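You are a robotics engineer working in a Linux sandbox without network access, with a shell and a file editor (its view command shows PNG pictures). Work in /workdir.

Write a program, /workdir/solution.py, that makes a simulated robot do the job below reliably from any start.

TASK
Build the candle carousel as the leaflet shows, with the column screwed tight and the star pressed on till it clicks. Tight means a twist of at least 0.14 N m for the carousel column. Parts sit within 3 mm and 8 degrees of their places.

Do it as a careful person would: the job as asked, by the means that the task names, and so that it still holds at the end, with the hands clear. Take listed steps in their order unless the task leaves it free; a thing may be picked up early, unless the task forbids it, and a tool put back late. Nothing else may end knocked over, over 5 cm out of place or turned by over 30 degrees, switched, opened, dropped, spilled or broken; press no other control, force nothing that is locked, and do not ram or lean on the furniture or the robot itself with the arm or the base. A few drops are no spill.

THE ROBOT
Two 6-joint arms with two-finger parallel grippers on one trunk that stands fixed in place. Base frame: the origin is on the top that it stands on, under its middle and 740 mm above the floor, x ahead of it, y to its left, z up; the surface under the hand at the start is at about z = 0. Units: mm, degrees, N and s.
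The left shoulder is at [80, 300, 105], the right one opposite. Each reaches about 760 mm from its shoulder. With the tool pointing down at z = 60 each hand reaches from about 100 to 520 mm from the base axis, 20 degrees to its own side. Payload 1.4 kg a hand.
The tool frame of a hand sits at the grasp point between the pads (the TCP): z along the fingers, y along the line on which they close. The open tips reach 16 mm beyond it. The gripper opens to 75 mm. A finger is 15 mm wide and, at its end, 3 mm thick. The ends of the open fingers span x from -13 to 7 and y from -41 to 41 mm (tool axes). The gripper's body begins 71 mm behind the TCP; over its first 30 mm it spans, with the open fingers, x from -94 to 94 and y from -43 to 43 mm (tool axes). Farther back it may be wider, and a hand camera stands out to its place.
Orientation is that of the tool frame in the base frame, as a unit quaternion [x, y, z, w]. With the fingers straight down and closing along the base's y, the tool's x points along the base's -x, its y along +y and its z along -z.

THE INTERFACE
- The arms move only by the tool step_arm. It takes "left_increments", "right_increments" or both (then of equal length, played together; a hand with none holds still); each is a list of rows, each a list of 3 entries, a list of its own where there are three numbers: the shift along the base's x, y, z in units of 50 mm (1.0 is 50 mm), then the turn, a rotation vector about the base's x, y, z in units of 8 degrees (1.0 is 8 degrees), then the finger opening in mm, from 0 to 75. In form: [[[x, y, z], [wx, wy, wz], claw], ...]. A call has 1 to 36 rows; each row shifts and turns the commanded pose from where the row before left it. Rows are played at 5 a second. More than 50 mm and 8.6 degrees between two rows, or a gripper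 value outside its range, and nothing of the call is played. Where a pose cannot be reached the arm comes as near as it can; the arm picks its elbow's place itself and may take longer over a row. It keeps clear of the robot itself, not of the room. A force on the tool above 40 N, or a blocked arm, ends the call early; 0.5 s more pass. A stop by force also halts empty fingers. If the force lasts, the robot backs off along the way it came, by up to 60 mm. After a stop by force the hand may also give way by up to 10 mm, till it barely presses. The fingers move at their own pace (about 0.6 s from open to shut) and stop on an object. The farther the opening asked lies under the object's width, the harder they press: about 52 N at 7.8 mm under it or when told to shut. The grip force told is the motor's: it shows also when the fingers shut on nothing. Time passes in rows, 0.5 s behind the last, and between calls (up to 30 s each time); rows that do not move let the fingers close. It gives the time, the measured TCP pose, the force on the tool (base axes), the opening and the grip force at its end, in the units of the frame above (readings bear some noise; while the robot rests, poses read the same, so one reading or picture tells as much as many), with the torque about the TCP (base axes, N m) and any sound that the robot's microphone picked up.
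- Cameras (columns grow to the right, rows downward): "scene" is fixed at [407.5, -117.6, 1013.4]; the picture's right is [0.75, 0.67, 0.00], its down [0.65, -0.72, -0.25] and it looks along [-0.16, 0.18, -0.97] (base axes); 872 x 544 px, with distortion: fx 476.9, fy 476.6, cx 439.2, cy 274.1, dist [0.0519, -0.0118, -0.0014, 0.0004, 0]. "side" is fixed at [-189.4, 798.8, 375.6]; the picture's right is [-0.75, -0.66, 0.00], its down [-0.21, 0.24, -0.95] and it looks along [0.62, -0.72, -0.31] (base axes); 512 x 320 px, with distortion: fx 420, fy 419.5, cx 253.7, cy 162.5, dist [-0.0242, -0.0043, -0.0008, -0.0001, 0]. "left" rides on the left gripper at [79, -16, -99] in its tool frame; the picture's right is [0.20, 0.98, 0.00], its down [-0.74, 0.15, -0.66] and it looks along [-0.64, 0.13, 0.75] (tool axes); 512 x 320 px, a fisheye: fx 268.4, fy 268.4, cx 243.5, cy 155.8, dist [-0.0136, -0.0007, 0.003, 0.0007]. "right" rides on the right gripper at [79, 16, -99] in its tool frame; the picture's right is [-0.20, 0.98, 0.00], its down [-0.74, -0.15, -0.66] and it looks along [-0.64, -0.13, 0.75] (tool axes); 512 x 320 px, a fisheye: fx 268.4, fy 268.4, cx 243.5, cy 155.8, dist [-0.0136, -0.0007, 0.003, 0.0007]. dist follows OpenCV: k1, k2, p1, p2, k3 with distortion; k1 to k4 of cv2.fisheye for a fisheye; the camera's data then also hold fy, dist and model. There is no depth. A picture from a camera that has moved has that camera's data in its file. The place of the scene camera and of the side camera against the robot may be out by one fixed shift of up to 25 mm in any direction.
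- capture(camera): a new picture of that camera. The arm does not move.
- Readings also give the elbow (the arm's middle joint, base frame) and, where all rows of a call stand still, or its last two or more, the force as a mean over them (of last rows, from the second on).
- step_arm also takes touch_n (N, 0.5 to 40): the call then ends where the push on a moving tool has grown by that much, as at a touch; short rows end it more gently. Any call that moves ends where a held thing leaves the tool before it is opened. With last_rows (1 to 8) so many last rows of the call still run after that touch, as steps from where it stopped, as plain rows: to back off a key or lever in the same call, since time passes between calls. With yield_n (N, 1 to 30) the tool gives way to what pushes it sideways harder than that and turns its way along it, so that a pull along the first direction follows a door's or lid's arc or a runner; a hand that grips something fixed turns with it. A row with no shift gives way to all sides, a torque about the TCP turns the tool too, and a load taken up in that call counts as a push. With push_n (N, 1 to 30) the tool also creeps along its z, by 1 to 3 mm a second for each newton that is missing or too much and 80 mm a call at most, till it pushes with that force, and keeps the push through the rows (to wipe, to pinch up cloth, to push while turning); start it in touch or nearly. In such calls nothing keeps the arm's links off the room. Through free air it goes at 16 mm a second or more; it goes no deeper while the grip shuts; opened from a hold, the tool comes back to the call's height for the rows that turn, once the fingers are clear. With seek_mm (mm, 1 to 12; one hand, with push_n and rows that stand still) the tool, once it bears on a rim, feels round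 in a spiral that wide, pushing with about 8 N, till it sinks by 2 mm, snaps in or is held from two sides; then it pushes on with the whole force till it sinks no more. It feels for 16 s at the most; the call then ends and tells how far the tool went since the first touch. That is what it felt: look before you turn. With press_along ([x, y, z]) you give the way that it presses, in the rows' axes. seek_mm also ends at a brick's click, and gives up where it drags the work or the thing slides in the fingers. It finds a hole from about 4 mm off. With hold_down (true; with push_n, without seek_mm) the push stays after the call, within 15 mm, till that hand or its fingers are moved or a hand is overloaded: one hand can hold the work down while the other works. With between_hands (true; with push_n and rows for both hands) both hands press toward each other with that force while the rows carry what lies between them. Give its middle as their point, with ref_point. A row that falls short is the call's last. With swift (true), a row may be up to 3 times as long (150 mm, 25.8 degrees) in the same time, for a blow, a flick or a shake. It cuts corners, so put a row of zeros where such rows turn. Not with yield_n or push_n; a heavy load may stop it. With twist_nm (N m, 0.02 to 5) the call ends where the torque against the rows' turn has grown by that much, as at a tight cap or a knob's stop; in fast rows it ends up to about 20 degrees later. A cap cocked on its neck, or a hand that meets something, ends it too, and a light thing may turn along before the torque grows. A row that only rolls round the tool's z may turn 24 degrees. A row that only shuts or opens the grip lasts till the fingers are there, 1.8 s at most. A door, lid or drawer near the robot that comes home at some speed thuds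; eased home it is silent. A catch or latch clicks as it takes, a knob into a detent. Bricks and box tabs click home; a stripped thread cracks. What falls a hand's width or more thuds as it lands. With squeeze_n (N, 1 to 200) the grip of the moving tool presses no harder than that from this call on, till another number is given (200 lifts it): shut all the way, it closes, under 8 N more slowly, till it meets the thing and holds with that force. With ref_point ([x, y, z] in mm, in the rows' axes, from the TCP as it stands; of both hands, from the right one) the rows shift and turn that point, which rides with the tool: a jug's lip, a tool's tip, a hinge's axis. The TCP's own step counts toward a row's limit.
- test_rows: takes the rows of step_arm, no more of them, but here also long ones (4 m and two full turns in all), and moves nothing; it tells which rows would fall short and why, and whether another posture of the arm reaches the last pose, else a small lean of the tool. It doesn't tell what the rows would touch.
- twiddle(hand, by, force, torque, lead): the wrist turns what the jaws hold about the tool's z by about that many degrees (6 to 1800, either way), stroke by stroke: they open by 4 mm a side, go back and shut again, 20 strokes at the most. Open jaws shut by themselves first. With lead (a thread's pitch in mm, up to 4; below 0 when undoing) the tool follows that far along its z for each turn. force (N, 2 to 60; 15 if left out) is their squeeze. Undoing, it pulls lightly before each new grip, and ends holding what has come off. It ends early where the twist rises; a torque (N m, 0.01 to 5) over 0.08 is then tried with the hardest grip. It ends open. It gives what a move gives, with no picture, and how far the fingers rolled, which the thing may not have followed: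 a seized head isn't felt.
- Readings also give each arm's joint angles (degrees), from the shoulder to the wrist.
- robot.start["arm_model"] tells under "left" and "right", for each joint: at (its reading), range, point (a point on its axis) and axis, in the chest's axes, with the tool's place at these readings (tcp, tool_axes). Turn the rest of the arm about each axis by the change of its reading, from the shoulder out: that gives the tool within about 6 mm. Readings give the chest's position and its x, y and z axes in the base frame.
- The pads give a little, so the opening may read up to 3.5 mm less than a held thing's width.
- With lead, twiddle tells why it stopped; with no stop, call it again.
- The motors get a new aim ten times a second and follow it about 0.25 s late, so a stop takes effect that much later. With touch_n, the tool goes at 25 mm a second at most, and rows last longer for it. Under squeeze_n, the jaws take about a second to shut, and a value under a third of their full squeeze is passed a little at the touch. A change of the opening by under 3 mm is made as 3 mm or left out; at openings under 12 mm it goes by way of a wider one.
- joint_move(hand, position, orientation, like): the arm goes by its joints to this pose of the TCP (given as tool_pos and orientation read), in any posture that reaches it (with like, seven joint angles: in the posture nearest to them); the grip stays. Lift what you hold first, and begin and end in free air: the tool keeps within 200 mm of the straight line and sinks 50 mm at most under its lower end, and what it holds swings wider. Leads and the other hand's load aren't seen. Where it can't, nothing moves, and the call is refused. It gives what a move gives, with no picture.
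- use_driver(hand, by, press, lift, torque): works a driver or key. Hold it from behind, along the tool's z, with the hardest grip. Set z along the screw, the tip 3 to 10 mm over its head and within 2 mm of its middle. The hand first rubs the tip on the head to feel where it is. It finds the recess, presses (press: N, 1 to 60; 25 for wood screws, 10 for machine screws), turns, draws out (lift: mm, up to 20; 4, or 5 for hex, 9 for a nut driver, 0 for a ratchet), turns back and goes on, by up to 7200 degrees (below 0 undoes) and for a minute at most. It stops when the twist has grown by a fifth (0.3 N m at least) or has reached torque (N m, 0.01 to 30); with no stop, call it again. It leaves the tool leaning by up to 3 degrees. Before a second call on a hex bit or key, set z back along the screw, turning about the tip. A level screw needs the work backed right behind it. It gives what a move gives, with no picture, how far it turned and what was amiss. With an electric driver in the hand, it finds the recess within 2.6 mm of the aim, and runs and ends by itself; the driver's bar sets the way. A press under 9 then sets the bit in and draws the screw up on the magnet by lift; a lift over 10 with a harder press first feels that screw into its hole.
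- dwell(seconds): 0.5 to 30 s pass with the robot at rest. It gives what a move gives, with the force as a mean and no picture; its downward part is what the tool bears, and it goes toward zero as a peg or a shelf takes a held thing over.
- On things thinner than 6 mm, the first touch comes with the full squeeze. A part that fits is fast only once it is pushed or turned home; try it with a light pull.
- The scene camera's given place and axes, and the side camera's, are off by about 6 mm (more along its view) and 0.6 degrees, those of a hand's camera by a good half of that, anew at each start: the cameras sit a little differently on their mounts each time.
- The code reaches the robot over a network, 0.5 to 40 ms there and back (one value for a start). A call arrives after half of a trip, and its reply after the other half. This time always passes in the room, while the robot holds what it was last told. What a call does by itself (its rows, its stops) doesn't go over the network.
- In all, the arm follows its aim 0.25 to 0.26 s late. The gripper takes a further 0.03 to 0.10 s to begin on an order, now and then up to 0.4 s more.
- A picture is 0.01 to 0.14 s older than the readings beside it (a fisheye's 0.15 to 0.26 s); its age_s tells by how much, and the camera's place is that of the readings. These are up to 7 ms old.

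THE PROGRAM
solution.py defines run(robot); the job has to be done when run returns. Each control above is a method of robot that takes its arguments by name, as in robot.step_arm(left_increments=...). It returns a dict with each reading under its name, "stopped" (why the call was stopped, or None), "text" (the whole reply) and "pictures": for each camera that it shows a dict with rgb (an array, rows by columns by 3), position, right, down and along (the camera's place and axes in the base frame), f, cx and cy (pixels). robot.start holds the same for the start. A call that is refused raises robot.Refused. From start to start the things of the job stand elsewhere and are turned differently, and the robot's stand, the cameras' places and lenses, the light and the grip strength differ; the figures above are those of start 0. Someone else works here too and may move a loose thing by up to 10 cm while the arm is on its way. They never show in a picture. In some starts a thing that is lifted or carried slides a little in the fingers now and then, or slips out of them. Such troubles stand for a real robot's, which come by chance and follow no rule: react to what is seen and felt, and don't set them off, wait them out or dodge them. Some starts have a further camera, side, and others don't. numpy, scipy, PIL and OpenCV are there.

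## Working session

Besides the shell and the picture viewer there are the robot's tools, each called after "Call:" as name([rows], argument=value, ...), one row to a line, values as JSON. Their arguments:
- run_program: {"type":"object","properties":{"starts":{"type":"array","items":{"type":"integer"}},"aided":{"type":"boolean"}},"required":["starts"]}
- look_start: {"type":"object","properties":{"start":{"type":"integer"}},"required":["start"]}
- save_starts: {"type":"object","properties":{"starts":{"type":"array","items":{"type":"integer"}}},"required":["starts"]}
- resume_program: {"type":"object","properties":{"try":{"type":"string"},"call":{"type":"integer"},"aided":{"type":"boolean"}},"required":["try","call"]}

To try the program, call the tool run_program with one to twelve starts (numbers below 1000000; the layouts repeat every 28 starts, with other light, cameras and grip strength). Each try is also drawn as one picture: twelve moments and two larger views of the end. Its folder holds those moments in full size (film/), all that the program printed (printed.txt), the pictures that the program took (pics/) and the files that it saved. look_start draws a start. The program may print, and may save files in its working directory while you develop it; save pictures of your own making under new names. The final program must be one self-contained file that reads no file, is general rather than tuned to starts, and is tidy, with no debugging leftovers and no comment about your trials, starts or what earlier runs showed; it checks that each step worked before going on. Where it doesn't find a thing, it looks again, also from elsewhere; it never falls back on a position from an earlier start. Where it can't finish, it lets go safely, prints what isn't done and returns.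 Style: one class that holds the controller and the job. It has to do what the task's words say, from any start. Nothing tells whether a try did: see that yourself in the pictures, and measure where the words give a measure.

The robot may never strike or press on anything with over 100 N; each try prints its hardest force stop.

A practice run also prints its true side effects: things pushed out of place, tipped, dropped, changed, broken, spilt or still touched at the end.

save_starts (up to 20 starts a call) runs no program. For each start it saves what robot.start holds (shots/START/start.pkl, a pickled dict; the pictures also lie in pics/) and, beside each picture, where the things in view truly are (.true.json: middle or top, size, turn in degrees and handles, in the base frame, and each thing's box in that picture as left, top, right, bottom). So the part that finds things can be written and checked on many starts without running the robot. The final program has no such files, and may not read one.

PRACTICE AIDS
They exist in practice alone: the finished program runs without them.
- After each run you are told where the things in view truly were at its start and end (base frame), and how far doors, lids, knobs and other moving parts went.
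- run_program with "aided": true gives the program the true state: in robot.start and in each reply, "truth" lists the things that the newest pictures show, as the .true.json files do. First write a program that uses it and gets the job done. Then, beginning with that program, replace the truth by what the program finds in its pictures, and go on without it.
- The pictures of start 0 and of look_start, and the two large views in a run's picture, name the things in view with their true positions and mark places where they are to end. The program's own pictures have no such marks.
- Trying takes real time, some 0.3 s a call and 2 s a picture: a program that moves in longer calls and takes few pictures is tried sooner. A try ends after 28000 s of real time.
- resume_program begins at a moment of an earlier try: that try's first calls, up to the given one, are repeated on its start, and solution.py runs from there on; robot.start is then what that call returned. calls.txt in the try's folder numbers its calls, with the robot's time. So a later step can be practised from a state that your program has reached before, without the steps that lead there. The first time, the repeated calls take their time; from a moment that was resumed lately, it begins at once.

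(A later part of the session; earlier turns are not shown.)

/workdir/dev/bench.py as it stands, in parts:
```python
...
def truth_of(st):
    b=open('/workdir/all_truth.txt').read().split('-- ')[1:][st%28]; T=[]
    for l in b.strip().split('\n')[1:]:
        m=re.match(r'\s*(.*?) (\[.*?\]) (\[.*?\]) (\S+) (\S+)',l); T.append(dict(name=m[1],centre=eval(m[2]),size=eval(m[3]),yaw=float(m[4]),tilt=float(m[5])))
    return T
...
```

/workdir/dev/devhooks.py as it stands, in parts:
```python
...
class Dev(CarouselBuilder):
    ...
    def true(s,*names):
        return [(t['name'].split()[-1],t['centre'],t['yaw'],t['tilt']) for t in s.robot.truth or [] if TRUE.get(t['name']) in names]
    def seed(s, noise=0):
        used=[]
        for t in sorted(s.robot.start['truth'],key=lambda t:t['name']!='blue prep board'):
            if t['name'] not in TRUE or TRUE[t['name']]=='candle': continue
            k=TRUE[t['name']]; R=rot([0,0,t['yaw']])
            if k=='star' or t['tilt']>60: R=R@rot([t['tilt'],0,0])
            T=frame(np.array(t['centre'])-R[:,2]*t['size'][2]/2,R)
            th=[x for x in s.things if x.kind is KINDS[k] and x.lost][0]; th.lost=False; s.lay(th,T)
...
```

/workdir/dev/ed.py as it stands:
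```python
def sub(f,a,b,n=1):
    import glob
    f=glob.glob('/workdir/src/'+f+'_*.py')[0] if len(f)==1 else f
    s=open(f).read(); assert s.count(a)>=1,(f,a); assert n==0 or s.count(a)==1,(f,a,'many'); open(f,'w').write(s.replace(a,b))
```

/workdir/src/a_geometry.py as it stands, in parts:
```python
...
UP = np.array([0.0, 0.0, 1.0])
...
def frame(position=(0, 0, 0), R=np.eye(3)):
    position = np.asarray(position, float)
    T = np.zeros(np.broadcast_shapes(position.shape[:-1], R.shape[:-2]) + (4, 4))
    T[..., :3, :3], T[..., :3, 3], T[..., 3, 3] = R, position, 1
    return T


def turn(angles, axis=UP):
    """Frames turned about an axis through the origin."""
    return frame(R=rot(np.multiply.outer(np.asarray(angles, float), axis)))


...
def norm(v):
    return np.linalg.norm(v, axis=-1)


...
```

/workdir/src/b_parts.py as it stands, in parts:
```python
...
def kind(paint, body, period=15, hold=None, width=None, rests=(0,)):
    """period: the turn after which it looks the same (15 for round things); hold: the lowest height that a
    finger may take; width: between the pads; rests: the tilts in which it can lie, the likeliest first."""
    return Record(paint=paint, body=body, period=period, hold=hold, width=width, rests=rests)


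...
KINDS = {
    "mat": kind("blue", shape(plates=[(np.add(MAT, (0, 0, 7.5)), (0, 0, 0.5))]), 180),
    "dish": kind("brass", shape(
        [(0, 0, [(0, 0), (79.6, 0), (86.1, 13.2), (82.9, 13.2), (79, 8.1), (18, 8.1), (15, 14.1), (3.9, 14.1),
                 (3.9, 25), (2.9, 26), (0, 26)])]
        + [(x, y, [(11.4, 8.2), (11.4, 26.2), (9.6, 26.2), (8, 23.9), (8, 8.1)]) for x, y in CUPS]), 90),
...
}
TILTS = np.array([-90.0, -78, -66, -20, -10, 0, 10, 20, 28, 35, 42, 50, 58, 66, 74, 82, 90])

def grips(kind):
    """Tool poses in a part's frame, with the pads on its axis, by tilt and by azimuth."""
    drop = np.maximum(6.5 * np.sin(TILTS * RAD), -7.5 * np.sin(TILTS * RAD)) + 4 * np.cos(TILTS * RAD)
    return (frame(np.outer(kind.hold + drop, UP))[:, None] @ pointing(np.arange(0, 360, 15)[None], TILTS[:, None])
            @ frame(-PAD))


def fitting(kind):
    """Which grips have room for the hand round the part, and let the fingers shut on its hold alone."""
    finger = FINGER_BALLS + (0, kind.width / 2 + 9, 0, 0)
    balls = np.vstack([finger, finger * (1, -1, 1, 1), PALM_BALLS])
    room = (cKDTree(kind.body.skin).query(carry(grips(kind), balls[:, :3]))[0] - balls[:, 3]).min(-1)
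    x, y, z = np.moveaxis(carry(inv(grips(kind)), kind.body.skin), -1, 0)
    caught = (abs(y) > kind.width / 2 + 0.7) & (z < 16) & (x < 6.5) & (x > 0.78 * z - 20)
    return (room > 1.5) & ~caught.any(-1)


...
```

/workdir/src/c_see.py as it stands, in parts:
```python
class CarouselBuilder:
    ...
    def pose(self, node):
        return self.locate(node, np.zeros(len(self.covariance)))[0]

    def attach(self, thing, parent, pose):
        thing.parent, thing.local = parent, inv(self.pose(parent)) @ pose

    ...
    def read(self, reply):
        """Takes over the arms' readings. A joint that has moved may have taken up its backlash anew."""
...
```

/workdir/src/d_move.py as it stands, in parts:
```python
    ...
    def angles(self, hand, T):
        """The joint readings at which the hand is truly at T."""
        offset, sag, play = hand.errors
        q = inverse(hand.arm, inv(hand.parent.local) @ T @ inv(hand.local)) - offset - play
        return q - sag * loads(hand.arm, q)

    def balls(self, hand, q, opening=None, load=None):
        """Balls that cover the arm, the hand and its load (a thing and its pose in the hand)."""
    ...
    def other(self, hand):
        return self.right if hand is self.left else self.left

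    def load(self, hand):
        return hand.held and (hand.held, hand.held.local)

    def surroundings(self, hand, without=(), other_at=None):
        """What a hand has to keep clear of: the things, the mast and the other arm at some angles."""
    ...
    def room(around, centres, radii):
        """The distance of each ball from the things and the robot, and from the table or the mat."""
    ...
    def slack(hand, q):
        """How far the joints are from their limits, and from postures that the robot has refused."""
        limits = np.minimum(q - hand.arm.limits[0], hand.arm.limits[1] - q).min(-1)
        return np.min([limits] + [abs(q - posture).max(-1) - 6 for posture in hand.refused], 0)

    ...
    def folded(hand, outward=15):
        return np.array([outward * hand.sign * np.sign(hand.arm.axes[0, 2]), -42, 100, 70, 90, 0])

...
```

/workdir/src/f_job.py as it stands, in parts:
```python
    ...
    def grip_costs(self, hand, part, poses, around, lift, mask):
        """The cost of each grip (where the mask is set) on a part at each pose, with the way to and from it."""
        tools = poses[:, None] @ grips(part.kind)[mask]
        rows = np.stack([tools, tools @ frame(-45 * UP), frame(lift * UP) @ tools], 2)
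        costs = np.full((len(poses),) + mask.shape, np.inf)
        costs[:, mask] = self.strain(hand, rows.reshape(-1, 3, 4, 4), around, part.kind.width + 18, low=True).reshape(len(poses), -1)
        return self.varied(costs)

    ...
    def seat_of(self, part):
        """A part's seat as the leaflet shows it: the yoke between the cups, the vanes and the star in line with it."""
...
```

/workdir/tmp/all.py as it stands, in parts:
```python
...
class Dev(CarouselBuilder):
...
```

```bash
cd /workdir; tail -22 src/c_see.py; head -32 src/d_move.py; cat dev/ed.py dev/t_res.py; sed -n 1,25p dev/bench.py
```

```text
        """Updates the state from the wanted things and those around them; tells which wanted ones are amiss.

        The last one has to be in view; the others count only if they are.
        """
        eyes = np.array([self.pose(view.eye)[:3, 3] for view in views])
        nodes = list(wanted)
        for thing in self.things:
            near = norm(eyes - self.pose(thing)[:3, 3]).min() < 380
            if thing not in wanted and (near or thing is self.mat) and thing is not self.leaflet and not thing.lost:
                nodes.append(thing)
            if thing.parent is None:
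                self.loosen(thing, (0.1, 0.1, 0.01, 0.01, 0.01, 0.05))
        fit = self.refine(views, nodes)
        built = [node.name for node in nodes if self.rides_on(node, self.dish) and node is not wanted[-1]]
        firm = sum((fit.scores[name] - 0.36) * fit.counts[name] for name in built) > 0
        seen = [node for node in nodes if fit.scores[node.name] > (0.2 if firm and node.name in built else CLEAR)]
        amiss = [node for node in wanted if node not in seen and (fit.counts[node.name] > 60 or node is wanted[-1])]
        if any(fit.counts[node.name] for node in nodes if node not in seen):
            fit = self.refine(views, seen, fit.change, 2.0, 4)
        self.accept(fit)
        return amiss

    # ------------------------------------------------------------ room to move

    def angles(self, hand, T):
        """The joint readings at which the hand is truly at T."""
        offset, sag, play = hand.errors
        q = inverse(hand.arm, inv(hand.parent.local) @ T @ inv(hand.local)) - offset - play
        return q - sag * loads(hand.arm, q)

    def balls(self, hand, q, opening=None, load=None):
        """Balls that cover the arm, the hand and its load (a thing and its pose in the hand)."""
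        opening = hand.gap if opening is None else opening
        offset, sag, _ = hand.errors
        tool, points, axes = forward(hand.arm, q + offset + sag * loads(hand.arm, q))
        finger = FINGER_BALLS + (0, opening / 2, 0, 0)
        own = [finger, finger * (1, -1, 1, 1), PALM_BALLS, CAMERA_BALLS * (1, -hand.sign, 1, 1)]
        if load is not None:
            skin = carry(load[1], load[0].kind.body.skin)
            own.append(np.c_[skin, np.ones(len(skin))][::len(skin) // 40 + 1])
        own = np.vstack(own)
        links = [points[..., a, :] + t * (points[..., a + 1, :] - points[..., a, :])
                 for a, t in [(0, 0), *product((1, 2), (0, 0.2, 0.4, 0.6, 0.8)), (3, 0), (3, 1)]]
        centres = np.concatenate([carry(tool @ hand.local, own[:, :3]), np.stack(links, -2)], -2)
        return carry(hand.parent.local, centres), np.r_[own[:, 3], np.full(len(links), 43.0)]

    def other(self, hand):
        return self.right if hand is self.left else self.left

    def load(self, hand):
        return hand.held and (hand.held, hand.held.local)

    def surroundings(self, hand, without=(), other_at=None):
        """What a hand has to keep clear of: the things, the mast and the other arm at some angles."""
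def sub(f,a,b,n=1):
    import glob
    f=glob.glob('/workdir/src/'+f+'_*.py')[0] if len(f)==1 else f
    s=open(f).read(); assert s.count(a)>=1,(f,a); assert n==0 or s.count(a)==1,(f,a,'many'); open(f,'w').write(s.replace(a,b))
def run(robot):
    s,kw=restore(robot,'/workdir/runs/RUN/state_STAGE.pkl'); s.survey=lambda:None; s.run()
exec(open('/workdir/dev/off.py').read())
import re
def truth_of(st):
    b=open('/workdir/all_truth.txt').read().split('-- ')[1:][st%28]; T=[]
    for l in b.strip().split('\n')[1:]:
        m=re.match(r'\s*(.*?) (\[.*?\]) (\[.*?\]) (\S+) (\S+)',l); T.append(dict(name=m[1],centre=eval(m[2]),size=eval(m[3]),yaw=float(m[4]),tilt=float(m[5])))
    return T
def scene_case(tag):
    st=int(tag.split('start')[1])
    if os.path.exists(f'/workdir/runs/{tag}/data.pkl'):
        d=pickle.load(open(f'/workdir/runs/{tag}/data.pkl','rb')); s=Dev(Record(start=d['start'],Refused=Exception))
        pics=[v['picture'] for v in d['views'][:2]]
        free=[np.minimum(*[s.shadow(pics[0],h,q) for h,q in zip(s.hands,v['q'])]) for v in d['views'][:2]]
        w=cv2.GaussianBlur((free[1]>free[0]).astype(np.float32),(0,0),2)[...,None]
        v=s.view(s.scene,dict(pics[0],rgb=(pics[0]['rgb']*(1-w)+pics[1]['rgb']*w).astype(np.uint8))); v.open=np.max(free,0)>0
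    else: s,(v,),_=snap(snaps(tag,'*hunt_mat')[0])
    s.robot.truth=truth_of(st); s.f=open(f'/workdir/tmp/b_{st}.txt','w'); v.n=st
    return s,v
def errors(s,th,e0=0):
    T=s.pose(th); c=carry(T,th.kind.body.middle); k=th.name.split()[0]
    tr=min([t for t in s.robot.truth if TRUE.get(t['name'])==k],key=lambda t:norm(c[:2]-e0-t['centre'][:2]))
    ey=wrap(np.degrees(np.arctan2(T[1,0],T[0,0]))-tr['yaw'],th.kind.period if T[2,2]>.7 else 360) if th.kind.period>15 else 0
    return c[:2]-e0-tr['centre'][:2],ey,np.degrees(np.arccos(T[2,2]))-tr['tilt']
CASES=sorted({os.path.basename(os.path.dirname(f)) for f in glob.glob('/workdir/runs/*/data.pkl')}|{f.split('/')[3] for f in snaps('0','*hunt_mat')})
def one(tag):
```

```bash
cd /workdir; python - <<'P'
import json,glob
for st in (11,24):
    f=glob.glob(f'shots/{st}/pics/*scene*.true.json')[0]
    d=json.load(open(f))
    d=d if isinstance(d,list) else d.get('things',d)
    for t in d: print(st,{k:v for k,v in t.items() if k in('name','centre','size','yaw','tilt')})
P
ls shots/11/pics shots/24/pics
```

```text
11 {'name': 'carousel dish', 'centre': [344.0, 90.0, 21.0], 'size': [172.0, 172.0, 26.0], 'yaw': -22.0, 'tilt': 0}
11 {'name': 'short red candle', 'centre': [252.0, 409.0, 51.0], 'size': [15.0, 15.0, 76.0], 'yaw': -89.0, 'tilt': 0}
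11 {'name': 'short red candle', 'centre': [253.0, 365.0, 51.0], 'size': [15.0, 15.0, 76.0], 'yaw': -89.0, 'tilt': 0}
11 {'name': 'short red candle', 'centre': [254.0, 321.0, 51.0], 'size': [15.0, 15.0, 76.0], 'yaw': -89.0, 'tilt': 0}
11 {'name': 'short red candle', 'centre': [255.0, 277.0, 51.0], 'size': [15.0, 15.0, 76.0], 'yaw': -89.0, 'tilt': 0}
11 {'name': 'bell yoke', 'centre': [254.0, -338.0, 11.0], 'size': [112.0, 22.0, 29.0], 'yaw': 3.0, 'tilt': 90}
11 {'name': 'chime bell', 'centre': [196.0, -214.0, 20.0], 'size': [38.0, 38.0, 24.0], 'yaw': 40.0, 'tilt': 0}
11 {'name': 'chime bell', 'centre': [190.0, 17.0, 20.0], 'size': [38.0, 38.0, 24.0], 'yaw': 98.0, 'tilt': 0}
11 {'name': 'carousel collar', 'centre': [390.0, 271.0, 19.0], 'size': [18.0, 18.0, 22.0], 'yaw': -116.0, 'tilt': 0}
11 {'name': 'vane wheel', 'centre': [442.0, -210.0, 20.0], 'size': [124.0, 124.0, 24.0], 'yaw': 161.0, 'tilt': 0}
11 {'name': 'carousel column', 'centre': [421.0, -49.0, 97.0], 'size': [28.0, 28.0, 178.0], 'yaw': -89.0, 'tilt': 0}
11 {'name': 'top star', 'centre': [441.0, 244.0, 15.0], 'size': [34.0, 18.0, 49.0], 'yaw': 86.0, 'tilt': 100}
11 {'name': 'candle rack', 'centre': [253.0, 343.0, 18.0], 'size': [170.0, 48.0, 20.0], 'yaw': -89.0, 'tilt': 0}
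11 {'name': 'carousel leaflet', 'centre': [600.0, 337.0, 133.0], 'size': [420.0, 193.0, 265.0], 'yaw': -91.0, 'tilt': 0}
11 {'name': 'blue prep board', 'centre': [328.0, 94.0, 4.0], 'size': [800.0, 300.0, 8.0], 'yaw': -89.0, 'tilt': 0}
24 {'name': 'carousel dish', 'centre': [357.0, 120.0, 21.0], 'size': [172.0, 172.0, 26.0], 'yaw': 70.0, 'tilt': 0}
24 {'name': 'short red candle', 'centre': [270.0, 416.0, 51.0], 'size': [15.0, 15.0, 76.0], 'yaw': -90.0, 'tilt': 0}
24 {'name': 'short red candle', 'centre': [270.0, 372.0, 51.0], 'size': [15.0, 15.0, 76.0], 'yaw': -90.0, 'tilt': 0}
24 {'name': 'short red candle', 'centre': [270.0, 328.0, 51.0], 'size': [15.0, 15.0, 76.0], 'yaw': -90.0, 'tilt': 0}
24 {'name': 'short red candle', 'centre': [270.0, 284.0, 51.0], 'size': [15.0, 15.0, 76.0], 'yaw': -90.0, 'tilt': 0}
24 {'name': 'bell yoke', 'centre': [194.0, -79.0, 23.0], 'size': [112.0, 22.0, 29.0], 'yaw': -164.0, 'tilt': 0}
24 {'name': 'chime bell', 'centre': [240.0, -252.0, 20.0], 'size': [38.0, 38.0, 24.0], 'yaw': 149.0, 'tilt': 0}
24 {'name': 'chime bell', 'centre': [367.0, -44.0, 20.0], 'size': [38.0, 38.0, 24.0], 'yaw': 147.0, 'tilt': 0}
24 {'name': 'carousel collar', 'centre': [331.0, 314.0, 19.0], 'size': [18.0, 18.0, 22.0], 'yaw': 52.0, 'tilt': 0}
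24 {'name': 'vane wheel', 'centre': [367.0, -270.0, 20.0], 'size': [124.0, 124.0, 24.0], 'yaw': 53.0, 'tilt': 0}
24 {'name': 'carousel column', 'centre': [430.0, -45.0, 97.0], 'size': [28.0, 28.0, 178.0], 'yaw': -90.0, 'tilt': 0}
24 {'name': 'top star', 'centre': [403.0, 316.0, 15.0], 'size': [34.0, 18.0, 49.0], 'yaw': -90.0, 'tilt': 100}
24 {'name': 'candle rack', 'centre': [270.0, 350.0, 18.0], 'size': [170.0, 48.0, 20.0], 'yaw': -90.0, 'tilt': 0}
24 {'name': 'carousel leaflet', 'centre': [588.0, 300.0, 133.0], 'size': [420.0, 193.0, 265.0], 'yaw': -90.0, 'tilt': 0}
24 {'name': 'blue prep board', 'centre': [340.0, 100.0, 4.0], 'size': [800.0, 300.0, 8.0], 'yaw': -90.0, 'tilt': 0}
shots/11/pics:
000_left.json
000_left.png
000_left.true.json
000_right.json
000_right.png
000_right.true.json
000_scene.json
000_scene.png
000_scene.true.json
000_side.json
000_side.png
000_side.true.json

shots/24/pics:
000_left.json
000_left.png
000_left.true.json
000_right.json
000_right.png
000_right.true.json
000_scene.json
000_scene.png
000_scene.true.json
000_side.json
000_side.png
000_side.true.json
```

```bash
cd /workdir; cat > tmp/p1.py <<'P'
exec(open('/workdir/dev/plans.py').read().split("if __name__")[0])
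def setup(st,upto):
    start=pickle.load(open(f'/workdir/shots/{st}/start.pkl','rb')); start['truth']=truth_of(st)
    s=Dev(Record(start=start,Refused=Exception)); s.f=open('/dev/null','w'); s.seed()
    for h in s.hands: h.q=s.folded(h)
    s.candles.sort(key=lambda c:s.pose(c)[1,3])
    for p in [s.column,*s.candles,s.yoke,*s.bells,s.collar,s.wheel,s.star]:
        seat=p.seat=s.seat_of(p)
        if p.name==upto: return s,p,seat
        s.attach(p,seat.host,s.pose(seat.host)@seat.poses[0])
        if p is s.column: p.local=frame(14.3*UP)
def show(st,name):
    s,part,seat=setup(st,name); fit=fitting(part.kind)
    print(st,name,'fit',{int(t):int(n) for t,n in zip(TILTS,fit.sum(1)) if n}); print(s.pose(part)[:3].round(2))
    for hand in s.hands:
        around=s.surroundings(hand,[part],s.folded(s.other(hand)))
        taking=s.grip_costs(hand,part,s.pose(part)[None],around,30,fit)[0]
        giving=s.grip_costs(hand,part,s.pose(seat.host)@seat.poses,around,seat.above,fit)+seat.tilt_costs[:,None]
        f=lambda c:[(int(TILTS[i]),int(j*15),round(c[i,j],1)) for i,j in zip(*np.nonzero(np.isfinite(c)))][:14]
        print(hand.side,'take',f(taking)); print(hand.side,'give',f(giving.min(0)))
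if __name__=='__main__':
  for a in sys.argv[1:]:
    st,name=a.split(':'); show(int(st),name)
P
python tmp/p1.py 11:yoke 11:star 24:star 3:star 5:star
```

```text
11 yoke fit {-90: 2, -78: 2, -66: 2, -20: 6, -10: 14, 0: 14, 10: 18, 20: 18, 28: 18, 35: 18, 42: 18, 50: 14, 58: 10, 66: 2, 74: 2, 82: 2, 90: 2}
[[   1.     -0.      0.05  253.24]
 [   0.05    0.     -1.   -323.52]
 [   0.      1.      0.     11.  ]]
left take []
left give [(28, 210, np.float64(2.4)), (28, 225, np.float64(1.0)), (28, 240, np.float64(0.6)), (28, 300, np.float64(2.1)), (35, 210, np.float64(1.4)), (35, 225, np.float64(0.8)), (35, 240, np.float64(0.5)), (35, 300, np.float64(1.3)), (42, 210, np.float64(1.5)), (42, 225, np.float64(0.9)), (42, 240, np.float64(0.6)), (42, 300, np.float64(1.4)), (42, 315, np.float64(3.3)), (50, 195, np.float64(3.2))]
right take []
right give [(35, 0, np.float64(0.7)), (35, 330, np.float64(0.8)), (35, 345, np.float64(0.6)), (42, 0, np.float64(0.6)), (42, 15, np.float64(0.9)), (42, 30, np.float64(1.9)), (42, 315, np.float64(1.0)), (42, 330, np.float64(0.6)), (42, 345, np.float64(0.5)), (50, 0, np.float64(0.8)), (50, 15, np.float64(1.1)), (50, 30, np.float64(1.7)), (50, 315, np.float64(1.2)), (50, 330, np.float64(0.8))]
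11 star fit {-90: 24, -78: 24, -66: 24, -20: 6, -10: 6, 0: 6, 10: 6, 20: 6, 28: 6, 35: 6, 42: 6, 50: 6, 58: 6, 66: 6, 74: 14, 82: 24, 90: 24}
[[  0.07   0.17   0.98 416.93]
 [  1.    -0.01  -0.07 245.68]
 [  0.     0.98  -0.17  19.25]]
left take []
left give [(74, 210, np.float64(4.3)), (74, 225, np.float64(3.2)), (82, 210, np.float64(5.2)), (82, 225, np.float64(3.9)), (82, 285, np.float64(3.9)), (82, 300, np.float64(5.0)), (90, 300, np.float64(6.2))]
right take []
right give [(35, 0, np.float64(3.6)), (35, 15, np.float64(4.3)), (35, 345, np.float64(3.5)), (42, 0, np.float64(3.0)), (42, 15, np.float64(3.3)), (42, 345, np.float64(2.9)), (50, 0, np.float64(2.5)), (50, 15, np.float64(2.9)), (50, 345, np.float64(2.4)), (58, 0, np.float64(2.2)), (58, 15, np.float64(2.6)), (58, 345, np.float64(2.1)), (66, 0, np.float64(2.1)), (66, 15, np.float64(2.6))]
24 star fit {-90: 24, -78: 24, -66: 24, -20: 6, -10: 6, 0: 6, 10: 6, 20: 6, 28: 6, 35: 6, 42: 6, 50: 6, 58: 6, 66: 6, 74: 14, 82: 24, 90: 24}
[[  0.    -0.17  -0.98 427.13]
 [ -1.    -0.    -0.   316.  ]
 [  0.     0.98  -0.17  19.25]]
left take [(-90, 75, np.float64(2.8)), (-90, 90, np.float64(0.3)), (-90, 105, np.float64(2.9)), (-78, 90, np.float64(0.2)), (-66, 90, np.float64(0.3))]
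left give [(74, 210, np.float64(4.6)), (74, 225, np.float64(3.5)), (74, 315, np.float64(6.5)), (82, 210, np.float64(5.8)), (82, 225, np.float64(4.1)), (82, 240, np.float64(4.5)), (82, 285, np.float64(4.0)), (82, 300, np.float64(4.7)), (90, 300, np.float64(6.4))]
right take []
right give [(42, 0, np.float64(3.1)), (42, 15, np.float64(3.2)), (42, 345, np.float64(2.8)), (50, 0, np.float64(2.6)), (50, 15, np.float64(2.7)), (50, 345, np.float64(2.3)), (58, 0, np.float64(2.2)), (58, 15, np.float64(2.5)), (58, 345, np.float64(2.0)), (66, 0, np.float64(2.1)), (66, 15, np.float64(2.5)), (66, 345, np.float64(1.9)), (74, 0, np.float64(2.1)), (74, 15, np.float64(2.6))]
3 star fit {-90: 24, -78: 24, -66: 24, -20: 6, -10: 6, 0: 6, 10: 6, 20: 6, 28: 6, 35: 6, 42: 6, 50: 6, 58: 6, 66: 6, 74: 14, 82: 24, 90: 24}
[[  0.78  -0.11  -0.62 402.18]
 [ -0.63  -0.13  -0.77 270.75]
 [  0.     0.98  -0.17  19.25]]
left take [(-90, 75, np.float64(3.9)), (-90, 90, np.float64(0.5)), (-90, 105, np.float64(2.9)), (-78, 90, np.float64(0.6)), (-66, 90, np.float64(0.9)), (82, 255, np.float64(5.4)), (82, 270, np.float64(1.8)), (82, 285, np.float64(6.8)), (90, 255, np.float64(4.0)), (90, 270, np.float64(2.3))]
left give [(35, 15, np.float64(5.1)), (42, 15, np.float64(3.7)), (50, 15, np.float64(3.4)), (58, 0, np.float64(4.7)), (58, 15, np.float64(3.3)), (66, 0, np.float64(4.6)), (66, 15, np.float64(3.4)), (74, 0, np.float64(5.0)), (74, 15, np.float64(3.8)), (74, 30, np.float64(2.8)), (74, 45, np.float64(2.3)), (82, 0, np.float64(6.2)), (82, 15, np.float64(4.2)), (82, 30, np.float64(3.2))]
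right take []
right give [(28, 165, np.float64(4.3)), (28, 180, np.float64(4.2)), (28, 195, np.float64(4.9)), (35, 165, np.float64(3.5)), (35, 180, np.float64(3.4)), (35, 195, np.float64(4.0)), (42, 165, np.float64(3.0)), (42, 180, np.float64(2.9)), (42, 195, np.float64(3.4)), (50, 165, np.float64(2.5)), (50, 180, np.float64(2.5)), (50, 195, np.float64(3.1)), (58, 165, np.float64(2.3)), (58, 180, np.float64(2.3))]
5 star fit {-90: 24, -78: 24, -66: 24, -20: 6, -10: 6, 0: 6, 10: 6, 20: 6, 28: 6, 35: 6, 42: 6, 50: 6, 58: 6, 66: 6, 74: 14, 82: 24, 90: 24}
[[  0.16  -0.17  -0.97 392.83]
 [ -0.99  -0.03  -0.15 427.77]
 [  0.     0.98  -0.17  19.25]]
left take [(-90, 75, np.float64(2.9)), (-90, 90, np.float64(0.3)), (-90, 105, np.float64(3.0)), (-78, 90, np.float64(0.2)), (-66, 90, np.float64(0.4))]
left give [(50, 345, np.float64(5.0)), (58, 345, np.float64(5.1)), (66, 345, np.float64(6.0)), (74, 315, np.float64(3.2)), (74, 330, np.float64(4.1)), (82, 255, np.float64(4.7)), (82, 315, np.float64(5.0)), (82, 330, np.float64(4.8))]
right take []
right give [(35, 0, np.float64(4.1)), (35, 15, np.float64(3.5)), (42, 0, np.float64(3.2)), (42, 15, np.float64(2.8)), (42, 345, np.float64(3.8)), (50, 0, np.float64(2.8)), (50, 15, np.float64(2.4)), (50, 345, np.float64(3.2)), (58, 0, np.float64(2.5)), (58, 15, np.float64(2.1)), (58, 345, np.float64(3.0)), (66, 0, np.float64(2.5)), (66, 15, np.float64(2.0)), (66, 345, np.float64(3.2))]
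```

View /workdir/shots/11/pics/000_scene.png

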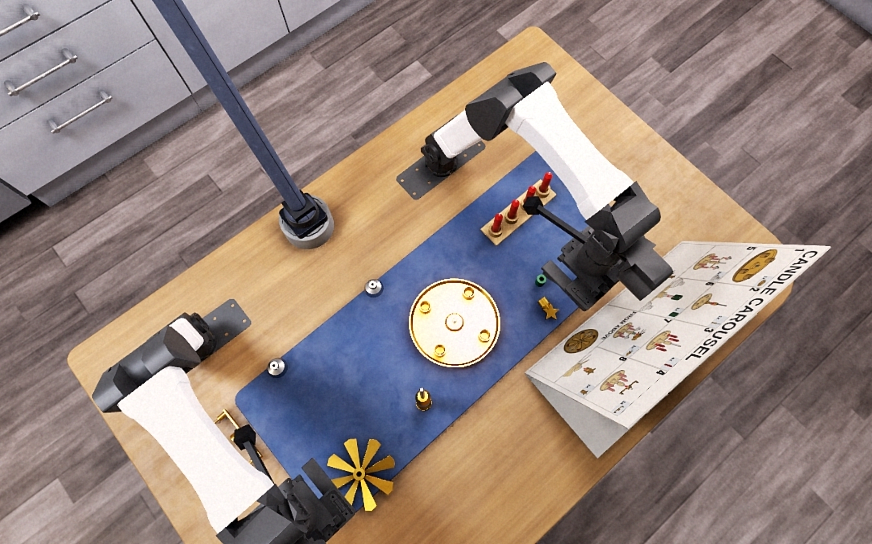

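```bash
cd /workdir; cat > tmp/p2.py <<'P'
exec(open('/workdir/tmp/p1.py').read().split("if __name__")[0])
def why(st,name,side):
    s,part,seat=setup(st,name); fit=fitting(part.kind); hand=getattr(s,side)
    around=s.surroundings(hand,[part],s.folded(s.other(hand)))
    G=grips(part.kind)
    for i,j in zip(*np.nonzero(fit)):
        T=s.pose(part)@G[i,j]
        if T[2,2]>-0.6: continue
        rows=np.stack([T,T@frame(-45*UP),frame(30*UP)@T]); q=s.angles(hand,rows)
        c,r=s.balls(hand,q,part.kind.width+18)
        th,gr=s.room(around,c[:,:-13],r[:-13])
        own=norm(c[:,:-13,None]-c[:,None,-13:-8]).min(2)-r[:-13]-55
        print(int(TILTS[i]),j*15,'q',q[0].round(),'slack',s.slack(hand,q).round(),'things',th.min(1).round(),'ground',gr.min(1).round(1),'own',own.min(1).round())
    print(hand.arm.limits)
why(11,'yoke','right'); why(11,'star','left')
P
python tmp/p2.py
```

```text
Traceback (most recent call last):
  File "/workdir/tmp/p2.py", line 1, in <module>
    exec(open('/workdir/tmp/p1.py').read().split("if __name__")[0])
    ~~~~^^^^^^^^^^^^^^^^^^^^^^^^^^^^^^^^^^^^^^^^^^^^^^^^^^^^^^^^^^^
  File "<string>", line 1
    exec(open('/workdir/dev/plans.py').read().split("
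                                                    ^
SyntaxError: unterminated string literal (detected at line 1)
```

```bash
cd /workdir; sed -i "1s/.*/exec(open('\/workdir\/tmp\/p1.py').read().rsplit(\"if __name__\",1)[0])/" tmp/p2.py; python tmp/p2.py
```

```text
[[-148.  -88.    2.  -88.    2. -118.]
 [ 173.  118.  154.   88.  178.  118.]]
-90 45 q [-12.  31.  99.  74.  50. 159.] slack [-41. -36. -41.] things [60. 79. 80.] ground [-7.2 24.1 22.8] own [159. 149. 152.]
-90 60 q [ -6.  26. 100.  70.  62. 169.] slack [-51. -47. -51.] things [ 66. 395.  75.] ground [-3.3 35.  26.7] own [169. 159. 162.]
-90 75 q [  1.  23.  99.  69.  75. 177.] slack [-59. -57. -59.] things [ 63. 375.  69.] ground [ 1.3 44.1 31.3] own [177. 167. 168.]
-90 90 q [   9.   23.   98.   69.   89. -175.] slack [-57. -57. -57.] things [43. 51. 49.] ground [ 6.2 50.5 36.2] own [176. 167. 168.]
-90 105 q [  16.   25.   96.   72.  103. -168.] slack [-50. -48. -50.] things [20. 15. 23.] ground [ 1.3 44.1 31.3] own [170. 161. 162.]
-90 120 q [  23.   30.   93.   76.  115. -159.] slack [-41. -38. -41.] things [ -6. -19.  -1.] ground [-3.3 35.1 26.7] own [162. 154. 154.]
-90 135 q [  29.   37.   90.   83.  126. -149.] slack [-31. -27. -31.] things [-24. -26. -32.] ground [-7.2 24.2 22.8] own [151. 144. 144.]
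-78 45 q [-11.  43.  81.  93.  54. 152.] slack [-34. -30. -34.] things [50. 69. 81.] ground [-7.8 21.3 22.2] own [146. 143. 140.]
-78 60 q [ -5.  38.  83.  88.  65. 164.] slack [-46. -43. -46.] things [67. 73. 76.] ground [-3.9 32.  26.1] own [155. 152. 150.]
-78 75 q [  1.  35.  82.  86.  76. 174.] slack [-56. -55. -56.] things [65. 78. 72.] ground [ 0.6 40.8 30.6] own [162. 157. 155.]
-78 90 q [   8.   35.   81.   86.   88. -176.] slack [-58. -58. -58.] things [45. 57. 51.] ground [ 5.5 47.3 35.5] own [162. 157. 155.]
-78 105 q [  15.   37.   79.   89.  100. -166.] slack [-48. -47. -48.] things [17. 21. 25.] ground [ 0.6 40.9 30.6] own [157. 153. 150.]
-78 120 q [  22.   42.   76.   93.  111. -156.] slack [-38. -36. -38.] things [ 0. -7. -4.] ground [-3.9 32.  26.1] own [150. 147. 144.]
-78 135 q [  27.   49.   72.  100.  121. -144.] slack [-26. -25. -26.] things [ -2. -14. -13.] ground [-7.7 21.3 22.3] own [141. 141. 136.]
-66 60 q [ -4.  51.  63. 106.  68. 160.] slack [-42. -40. -42.] things [55. 63. 76.] ground [-4.4 27.5 25.6] own [145. 145. 141.]
-66 75 q [  2.  48.  63. 104.  78. 172.] slack [-54. -53. -54.] things [64. 68. 73.] ground [ 0. 36. 30.] own [150. 148. 144.]
-66 90 q [   8.   48.   62.  104.   88. -177.] slack [-59. -59. -59.] things [54. 70. 57.] ground [ 5.  42.3 35. ] own [150. 146. 144.]
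-66 105 q [  14.   51.   59.  106.   98. -165.] slack [-47. -92. -47.] things [ 26. 248.  32.] ground [  0.1 324.4  30.1] own [146. 117. 141.]
-66 120 q [  20.   55.   56.  111.  107. -154.] slack [-36. -92. -36.] things [  9. 248.   9.] ground [ -4.4 258.2  25.6] own [141.  89. 135.]
74 225 q [ -6.  73.  33. 113.  53. -26.] slack [-25. -92. -92.] things [  4. 363. 334.] ground [ -7.5 184.8 222.6] own [98. 45. 63.]
74 315 q [ 21.  83. -90. 126. 123.  32.] slack [-92. -92. -92.] things [23. 24. 34.] ground [182.4 189.7 191.7] own [78. 71. 68.]
82 225 q [ -7.  60.  55.  96.  51. -22.] slack [ -8. -25. -13.] things [11. 42. 41.] ground [-7.7 22.2 22.3] own [101.  99.  96.]
82 240 q [ -3.  55.  57.  91.  63. -12.] slack [ -3. -18.  -9.] things [27. 60. 57.] ground [-3.9 33.  26.1] own [107. 104. 102.]
82 255 q [ 2. 53. 57. 89. 76. -4.] slack [ -1. -16.  -8.] things [39. 72. 66.] ground [ 0.7 42.  30.7] own [111. 108. 106.]
82 270 q [ 8. 53. 55. 90. 89.  3.] slack [ -2. -18.  -8.] things [46. 80. 69.] ground [ 5.6 48.4 35.6] own [113. 110. 108.]
82 285 q [ 13.  55.  52.  93. 102.  11.] slack [ -5. -92. -11.] things [ 35. 256.  40.] ground [  0.7 275.9  30.7] own [115.  90. 109.]
82 300 q [ 18.  60.  48.  98. 114.  19.] slack [-10. -92. -17.] things [  4. 255.  15.] ground [ -3.8 232.4  26.2] own [114.  79. 108.]
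82 315 q [ 22.  68.  40. 107. 126.  29.] slack [-19. -92. -26.] things [  3.  39. -11.] ground [ -7.6 207.2  22.4] own [111.  80. 103.]
90 225 q [ -9.  50.  70.  82.  49. -17.] slack [ 6. -6.  1.] things [20. 52. 50.] ground [-7.2 24.1 22.8] own [110. 101. 102.]
90 240 q [-4. 45. 72. 78. 62. -9.] slack [10. -1.  4.] things [38. 71. 66.] ground [-3.3 35.  26.7] own [116. 106. 108.]
90 255 q [ 2. 43. 71. 77. 75. -2.] slack [11.  0.  5.] things [ 49. 389.  72.] ground [ 1.3 44.1 31.3] own [120. 111. 112.]
90 270 q [ 8. 43. 70. 77. 89.  4.] slack [11. -1.  4.] things [56. 78. 69.] ground [ 6.2 50.5 36.2] own [122. 114. 115.]
90 285 q [ 14.  45.  67.  80. 103.  10.] slack [ 8. -4.  2.] things [38. 33. 45.] ground [ 1.3 44.1 31.3] own [124. 115. 115.]
90 300 q [ 19.  49.  64.  85. 116.  17.] slack [  3. -10.  -3.] things [13.  4. 20.] ground [-3.3 35.1 26.7] own [123. 115. 114.]
90 315 q [ 24.  56.  59.  92. 128.  26.] slack [ -4. -19. -10.] things [ 11. -11.  -5.] ground [-7.2 24.2 22.8] own [119. 111. 110.]
[[-148.  -88.    2.  -88.    2. -118.]
 [ 173.  118.  154.   88.  178.  118.]]
```

```bash
cd /workdir; python - <<'P'
exec(open('dev/ed.py').read())
sub('b',"caught = (abs(y) > kind.width / 2 + 0.7) & (z < 16)","caught = (abs(abs(y) - kind.width / 2 - 5.7) < 5) & (z < 16)")
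sub('b',"TILTS = np.array([-90.0, -78, -66, -20, -10, 0, 10, 20, 28, 35, 42, 50, 58, 66, 74, 82, 90])","TILTS = np.array([-114.0, -102, -90, -78, -66, -20, -10, 0, 10, 20, 28, 35, 42, 50, 58, 66, 74, 82, 90, 98, 106, 114])")
P
cat > tmp/p3.py <<'P'
exec(open('/workdir/tmp/p1.py').read().rsplit("if __name__",1)[0])
def one(st):
    s,part,seat=setup(st,'star'); out=[]; fit=fitting(part.kind)
    line='%2d'%st
    for hand in s.hands:
        around=s.surroundings(hand,[part],s.folded(s.other(hand)))
        g=s.grip_costs(hand,part,s.pose(seat.host)@seat.poses@turn(np.arange(-90,90,15)),around,seat.above,fit)+seat.tilt_costs[:,None]
        line+=f' {hand.side[0]}1 '+''.join('.' if not np.isfinite(c) else str(min(int(c),9)) for c in g[:,TILTS>=82][:,:,[6,18]].min((1,2)))
    s.attach(part,seat.host,s.pose(seat.host)@seat.poses[0]); part.kind=KINDS['star by its faces']; seat=part.seat=s.seat_of(part); fit=fitting(part.kind)
    for hand in s.hands:
        around=s.surroundings(hand,[part],s.folded(s.other(hand)))
        g=s.grip_costs(hand,part,s.pose(seat.host)@seat.poses@turn(np.arange(-90,90,15)),around,0,fit)+seat.tilt_costs[:,None]
        line+=f' {hand.side[0]}2 '+''.join('.' if not np.isfinite(c) else str(min(int(c),9)) for c in g.min((1,2)))
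    return line
if __name__=='__main__':
    for k in ('yoke','star','star by its faces','wheel','bell'): print(k,{int(t):int(n) for t,n in zip(TILTS,fitting(KINDS[k]).sum(1)) if n})
    from multiprocessing import Pool
    with Pool(2) as p:
        for r in p.imap(one,range(28)): print(r,flush=True)
P
python tmp/p3.py
```

```text
yoke {-114: 2, -102: 2, -90: 2, -78: 2, -66: 4, -20: 20, -10: 24, 0: 24, 10: 24, 20: 24, 28: 24, 35: 24, 42: 24, 50: 24, 58: 24, 66: 12, 74: 12, 82: 12, 90: 12, 98: 8, 106: 2, 114: 2}
star {-114: 24, -102: 24, -90: 24, -78: 24, -66: 24, -20: 6, -10: 6, 0: 6, 10: 6, 20: 6, 28: 6, 35: 6, 42: 6, 50: 6, 58: 6, 66: 6, 74: 14, 82: 24, 90: 24, 98: 24, 106: 24, 114: 24}
star by its faces {-90: 2, -78: 2, -66: 2, -20: 2, -10: 2, 0: 2, 10: 2, 20: 2, 28: 2, 35: 2, 42: 2, 50: 2, 58: 2, 66: 2, 74: 2, 82: 2, 90: 2, 98: 2, 106: 2, 114: 2}
wheel {-20: 24, -10: 24, 0: 24, 10: 24, 20: 24, 28: 24, 35: 24, 42: 24, 50: 24, 58: 24, 66: 24, 74: 24, 82: 24}
bell {-66: 24, -20: 24, -10: 24, 0: 24, 10: 24, 20: 24, 28: 24, 35: 24, 42: 24, 50: 24, 58: 24, 66: 24, 74: 24, 82: 24, 90: 24, 98: 24, 106: 10}
 0 l1 6.....44...4 r1 .3222245.... l2 1000012..... r2 13....100000
 1 l1 43222346.... r1 46...6432223 l2 13....100000 r2 10000014...4
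 2 l1 .44..446.... r1 34....532222 l2 12....410000 r2 21000001....
 3 l1 643222...... r1 .45......4.. l2 01....410000 r2 ..1000001...
 4 l1 4....6433333 r1 43333346.... l2 1000001....3 r2 13....100000
 5 l1 .....4...54. r1 2222346..... l2 00001......1 r2 ....31000001
 6 l1 .....643..3. r1 ..33.335.... l2 1000012....2 r2 01....310000
 7 l1 .....432223. r1 .4...44..... l2 0000013....1 r2 1.....100000
 8 l1 5332234..... r1 34......33.3 l2 12....100000 r2 .1000001....
 9 l1 ......5..... r1 235......222 l2 1......20000 r2 .10000012...
10 l1 5....5332233 r1 4333334..... l2 1000001....2 r2 14....100000
11 l1 ..53...34... r1 2235...64322 l2 001.....1000 r2 .410000013..
12 l1 644..44..... r1 34.....32222 l2 14....210000 r2 21000001....
13 l1 .44..446.... r1 34....532222 l2 12....410000 r2 21000001....
14 l1 5....5333333 r1 3322234....5 l2 1000012....2 r2 1....2100000
15 l1 .44...46.... r1 34....532222 l2 12.....10000 r2 21000001....
16 l1 .44..446.... r1 34....532222 l2 12....410000 r2 21000001....
17 l1 4....6432223 r1 43222346.... l2 1000001....3 r2 13....100000
18 l1 .53333335... r1 235....43222 l2 012....20000 r2 .10000012...
19 l1 .54...46.... r1 34....422122 l2 12.....10000 r2 20000013....
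20 l1 .4...44..... r1 34.....32222 l2 1.....310000 r2 20000012....
21 l1 4....6432223 r1 43222346.... l2 1000001....3 r2 13....100000
22 l1 .44..446.... r1 34....532222 l2 12....410000 r2 21000001....
23 l1 4....6432333 r1 43333346.... l2 1000001....3 r2 13....100000
24 l1 ..544..34... r1 2235...53222 l2 001.....2000 r2 .310000013..
25 l1 ......5..... r1 235......222 l2 1......20000 r2 .10000012...
26 l1 ......54...4 r1 .2222245.... l2 1000012..... r2 13....100000
27 l1 ....533.434. r1 322234.....4 l2 00001.....10 r2 ....31000001
```

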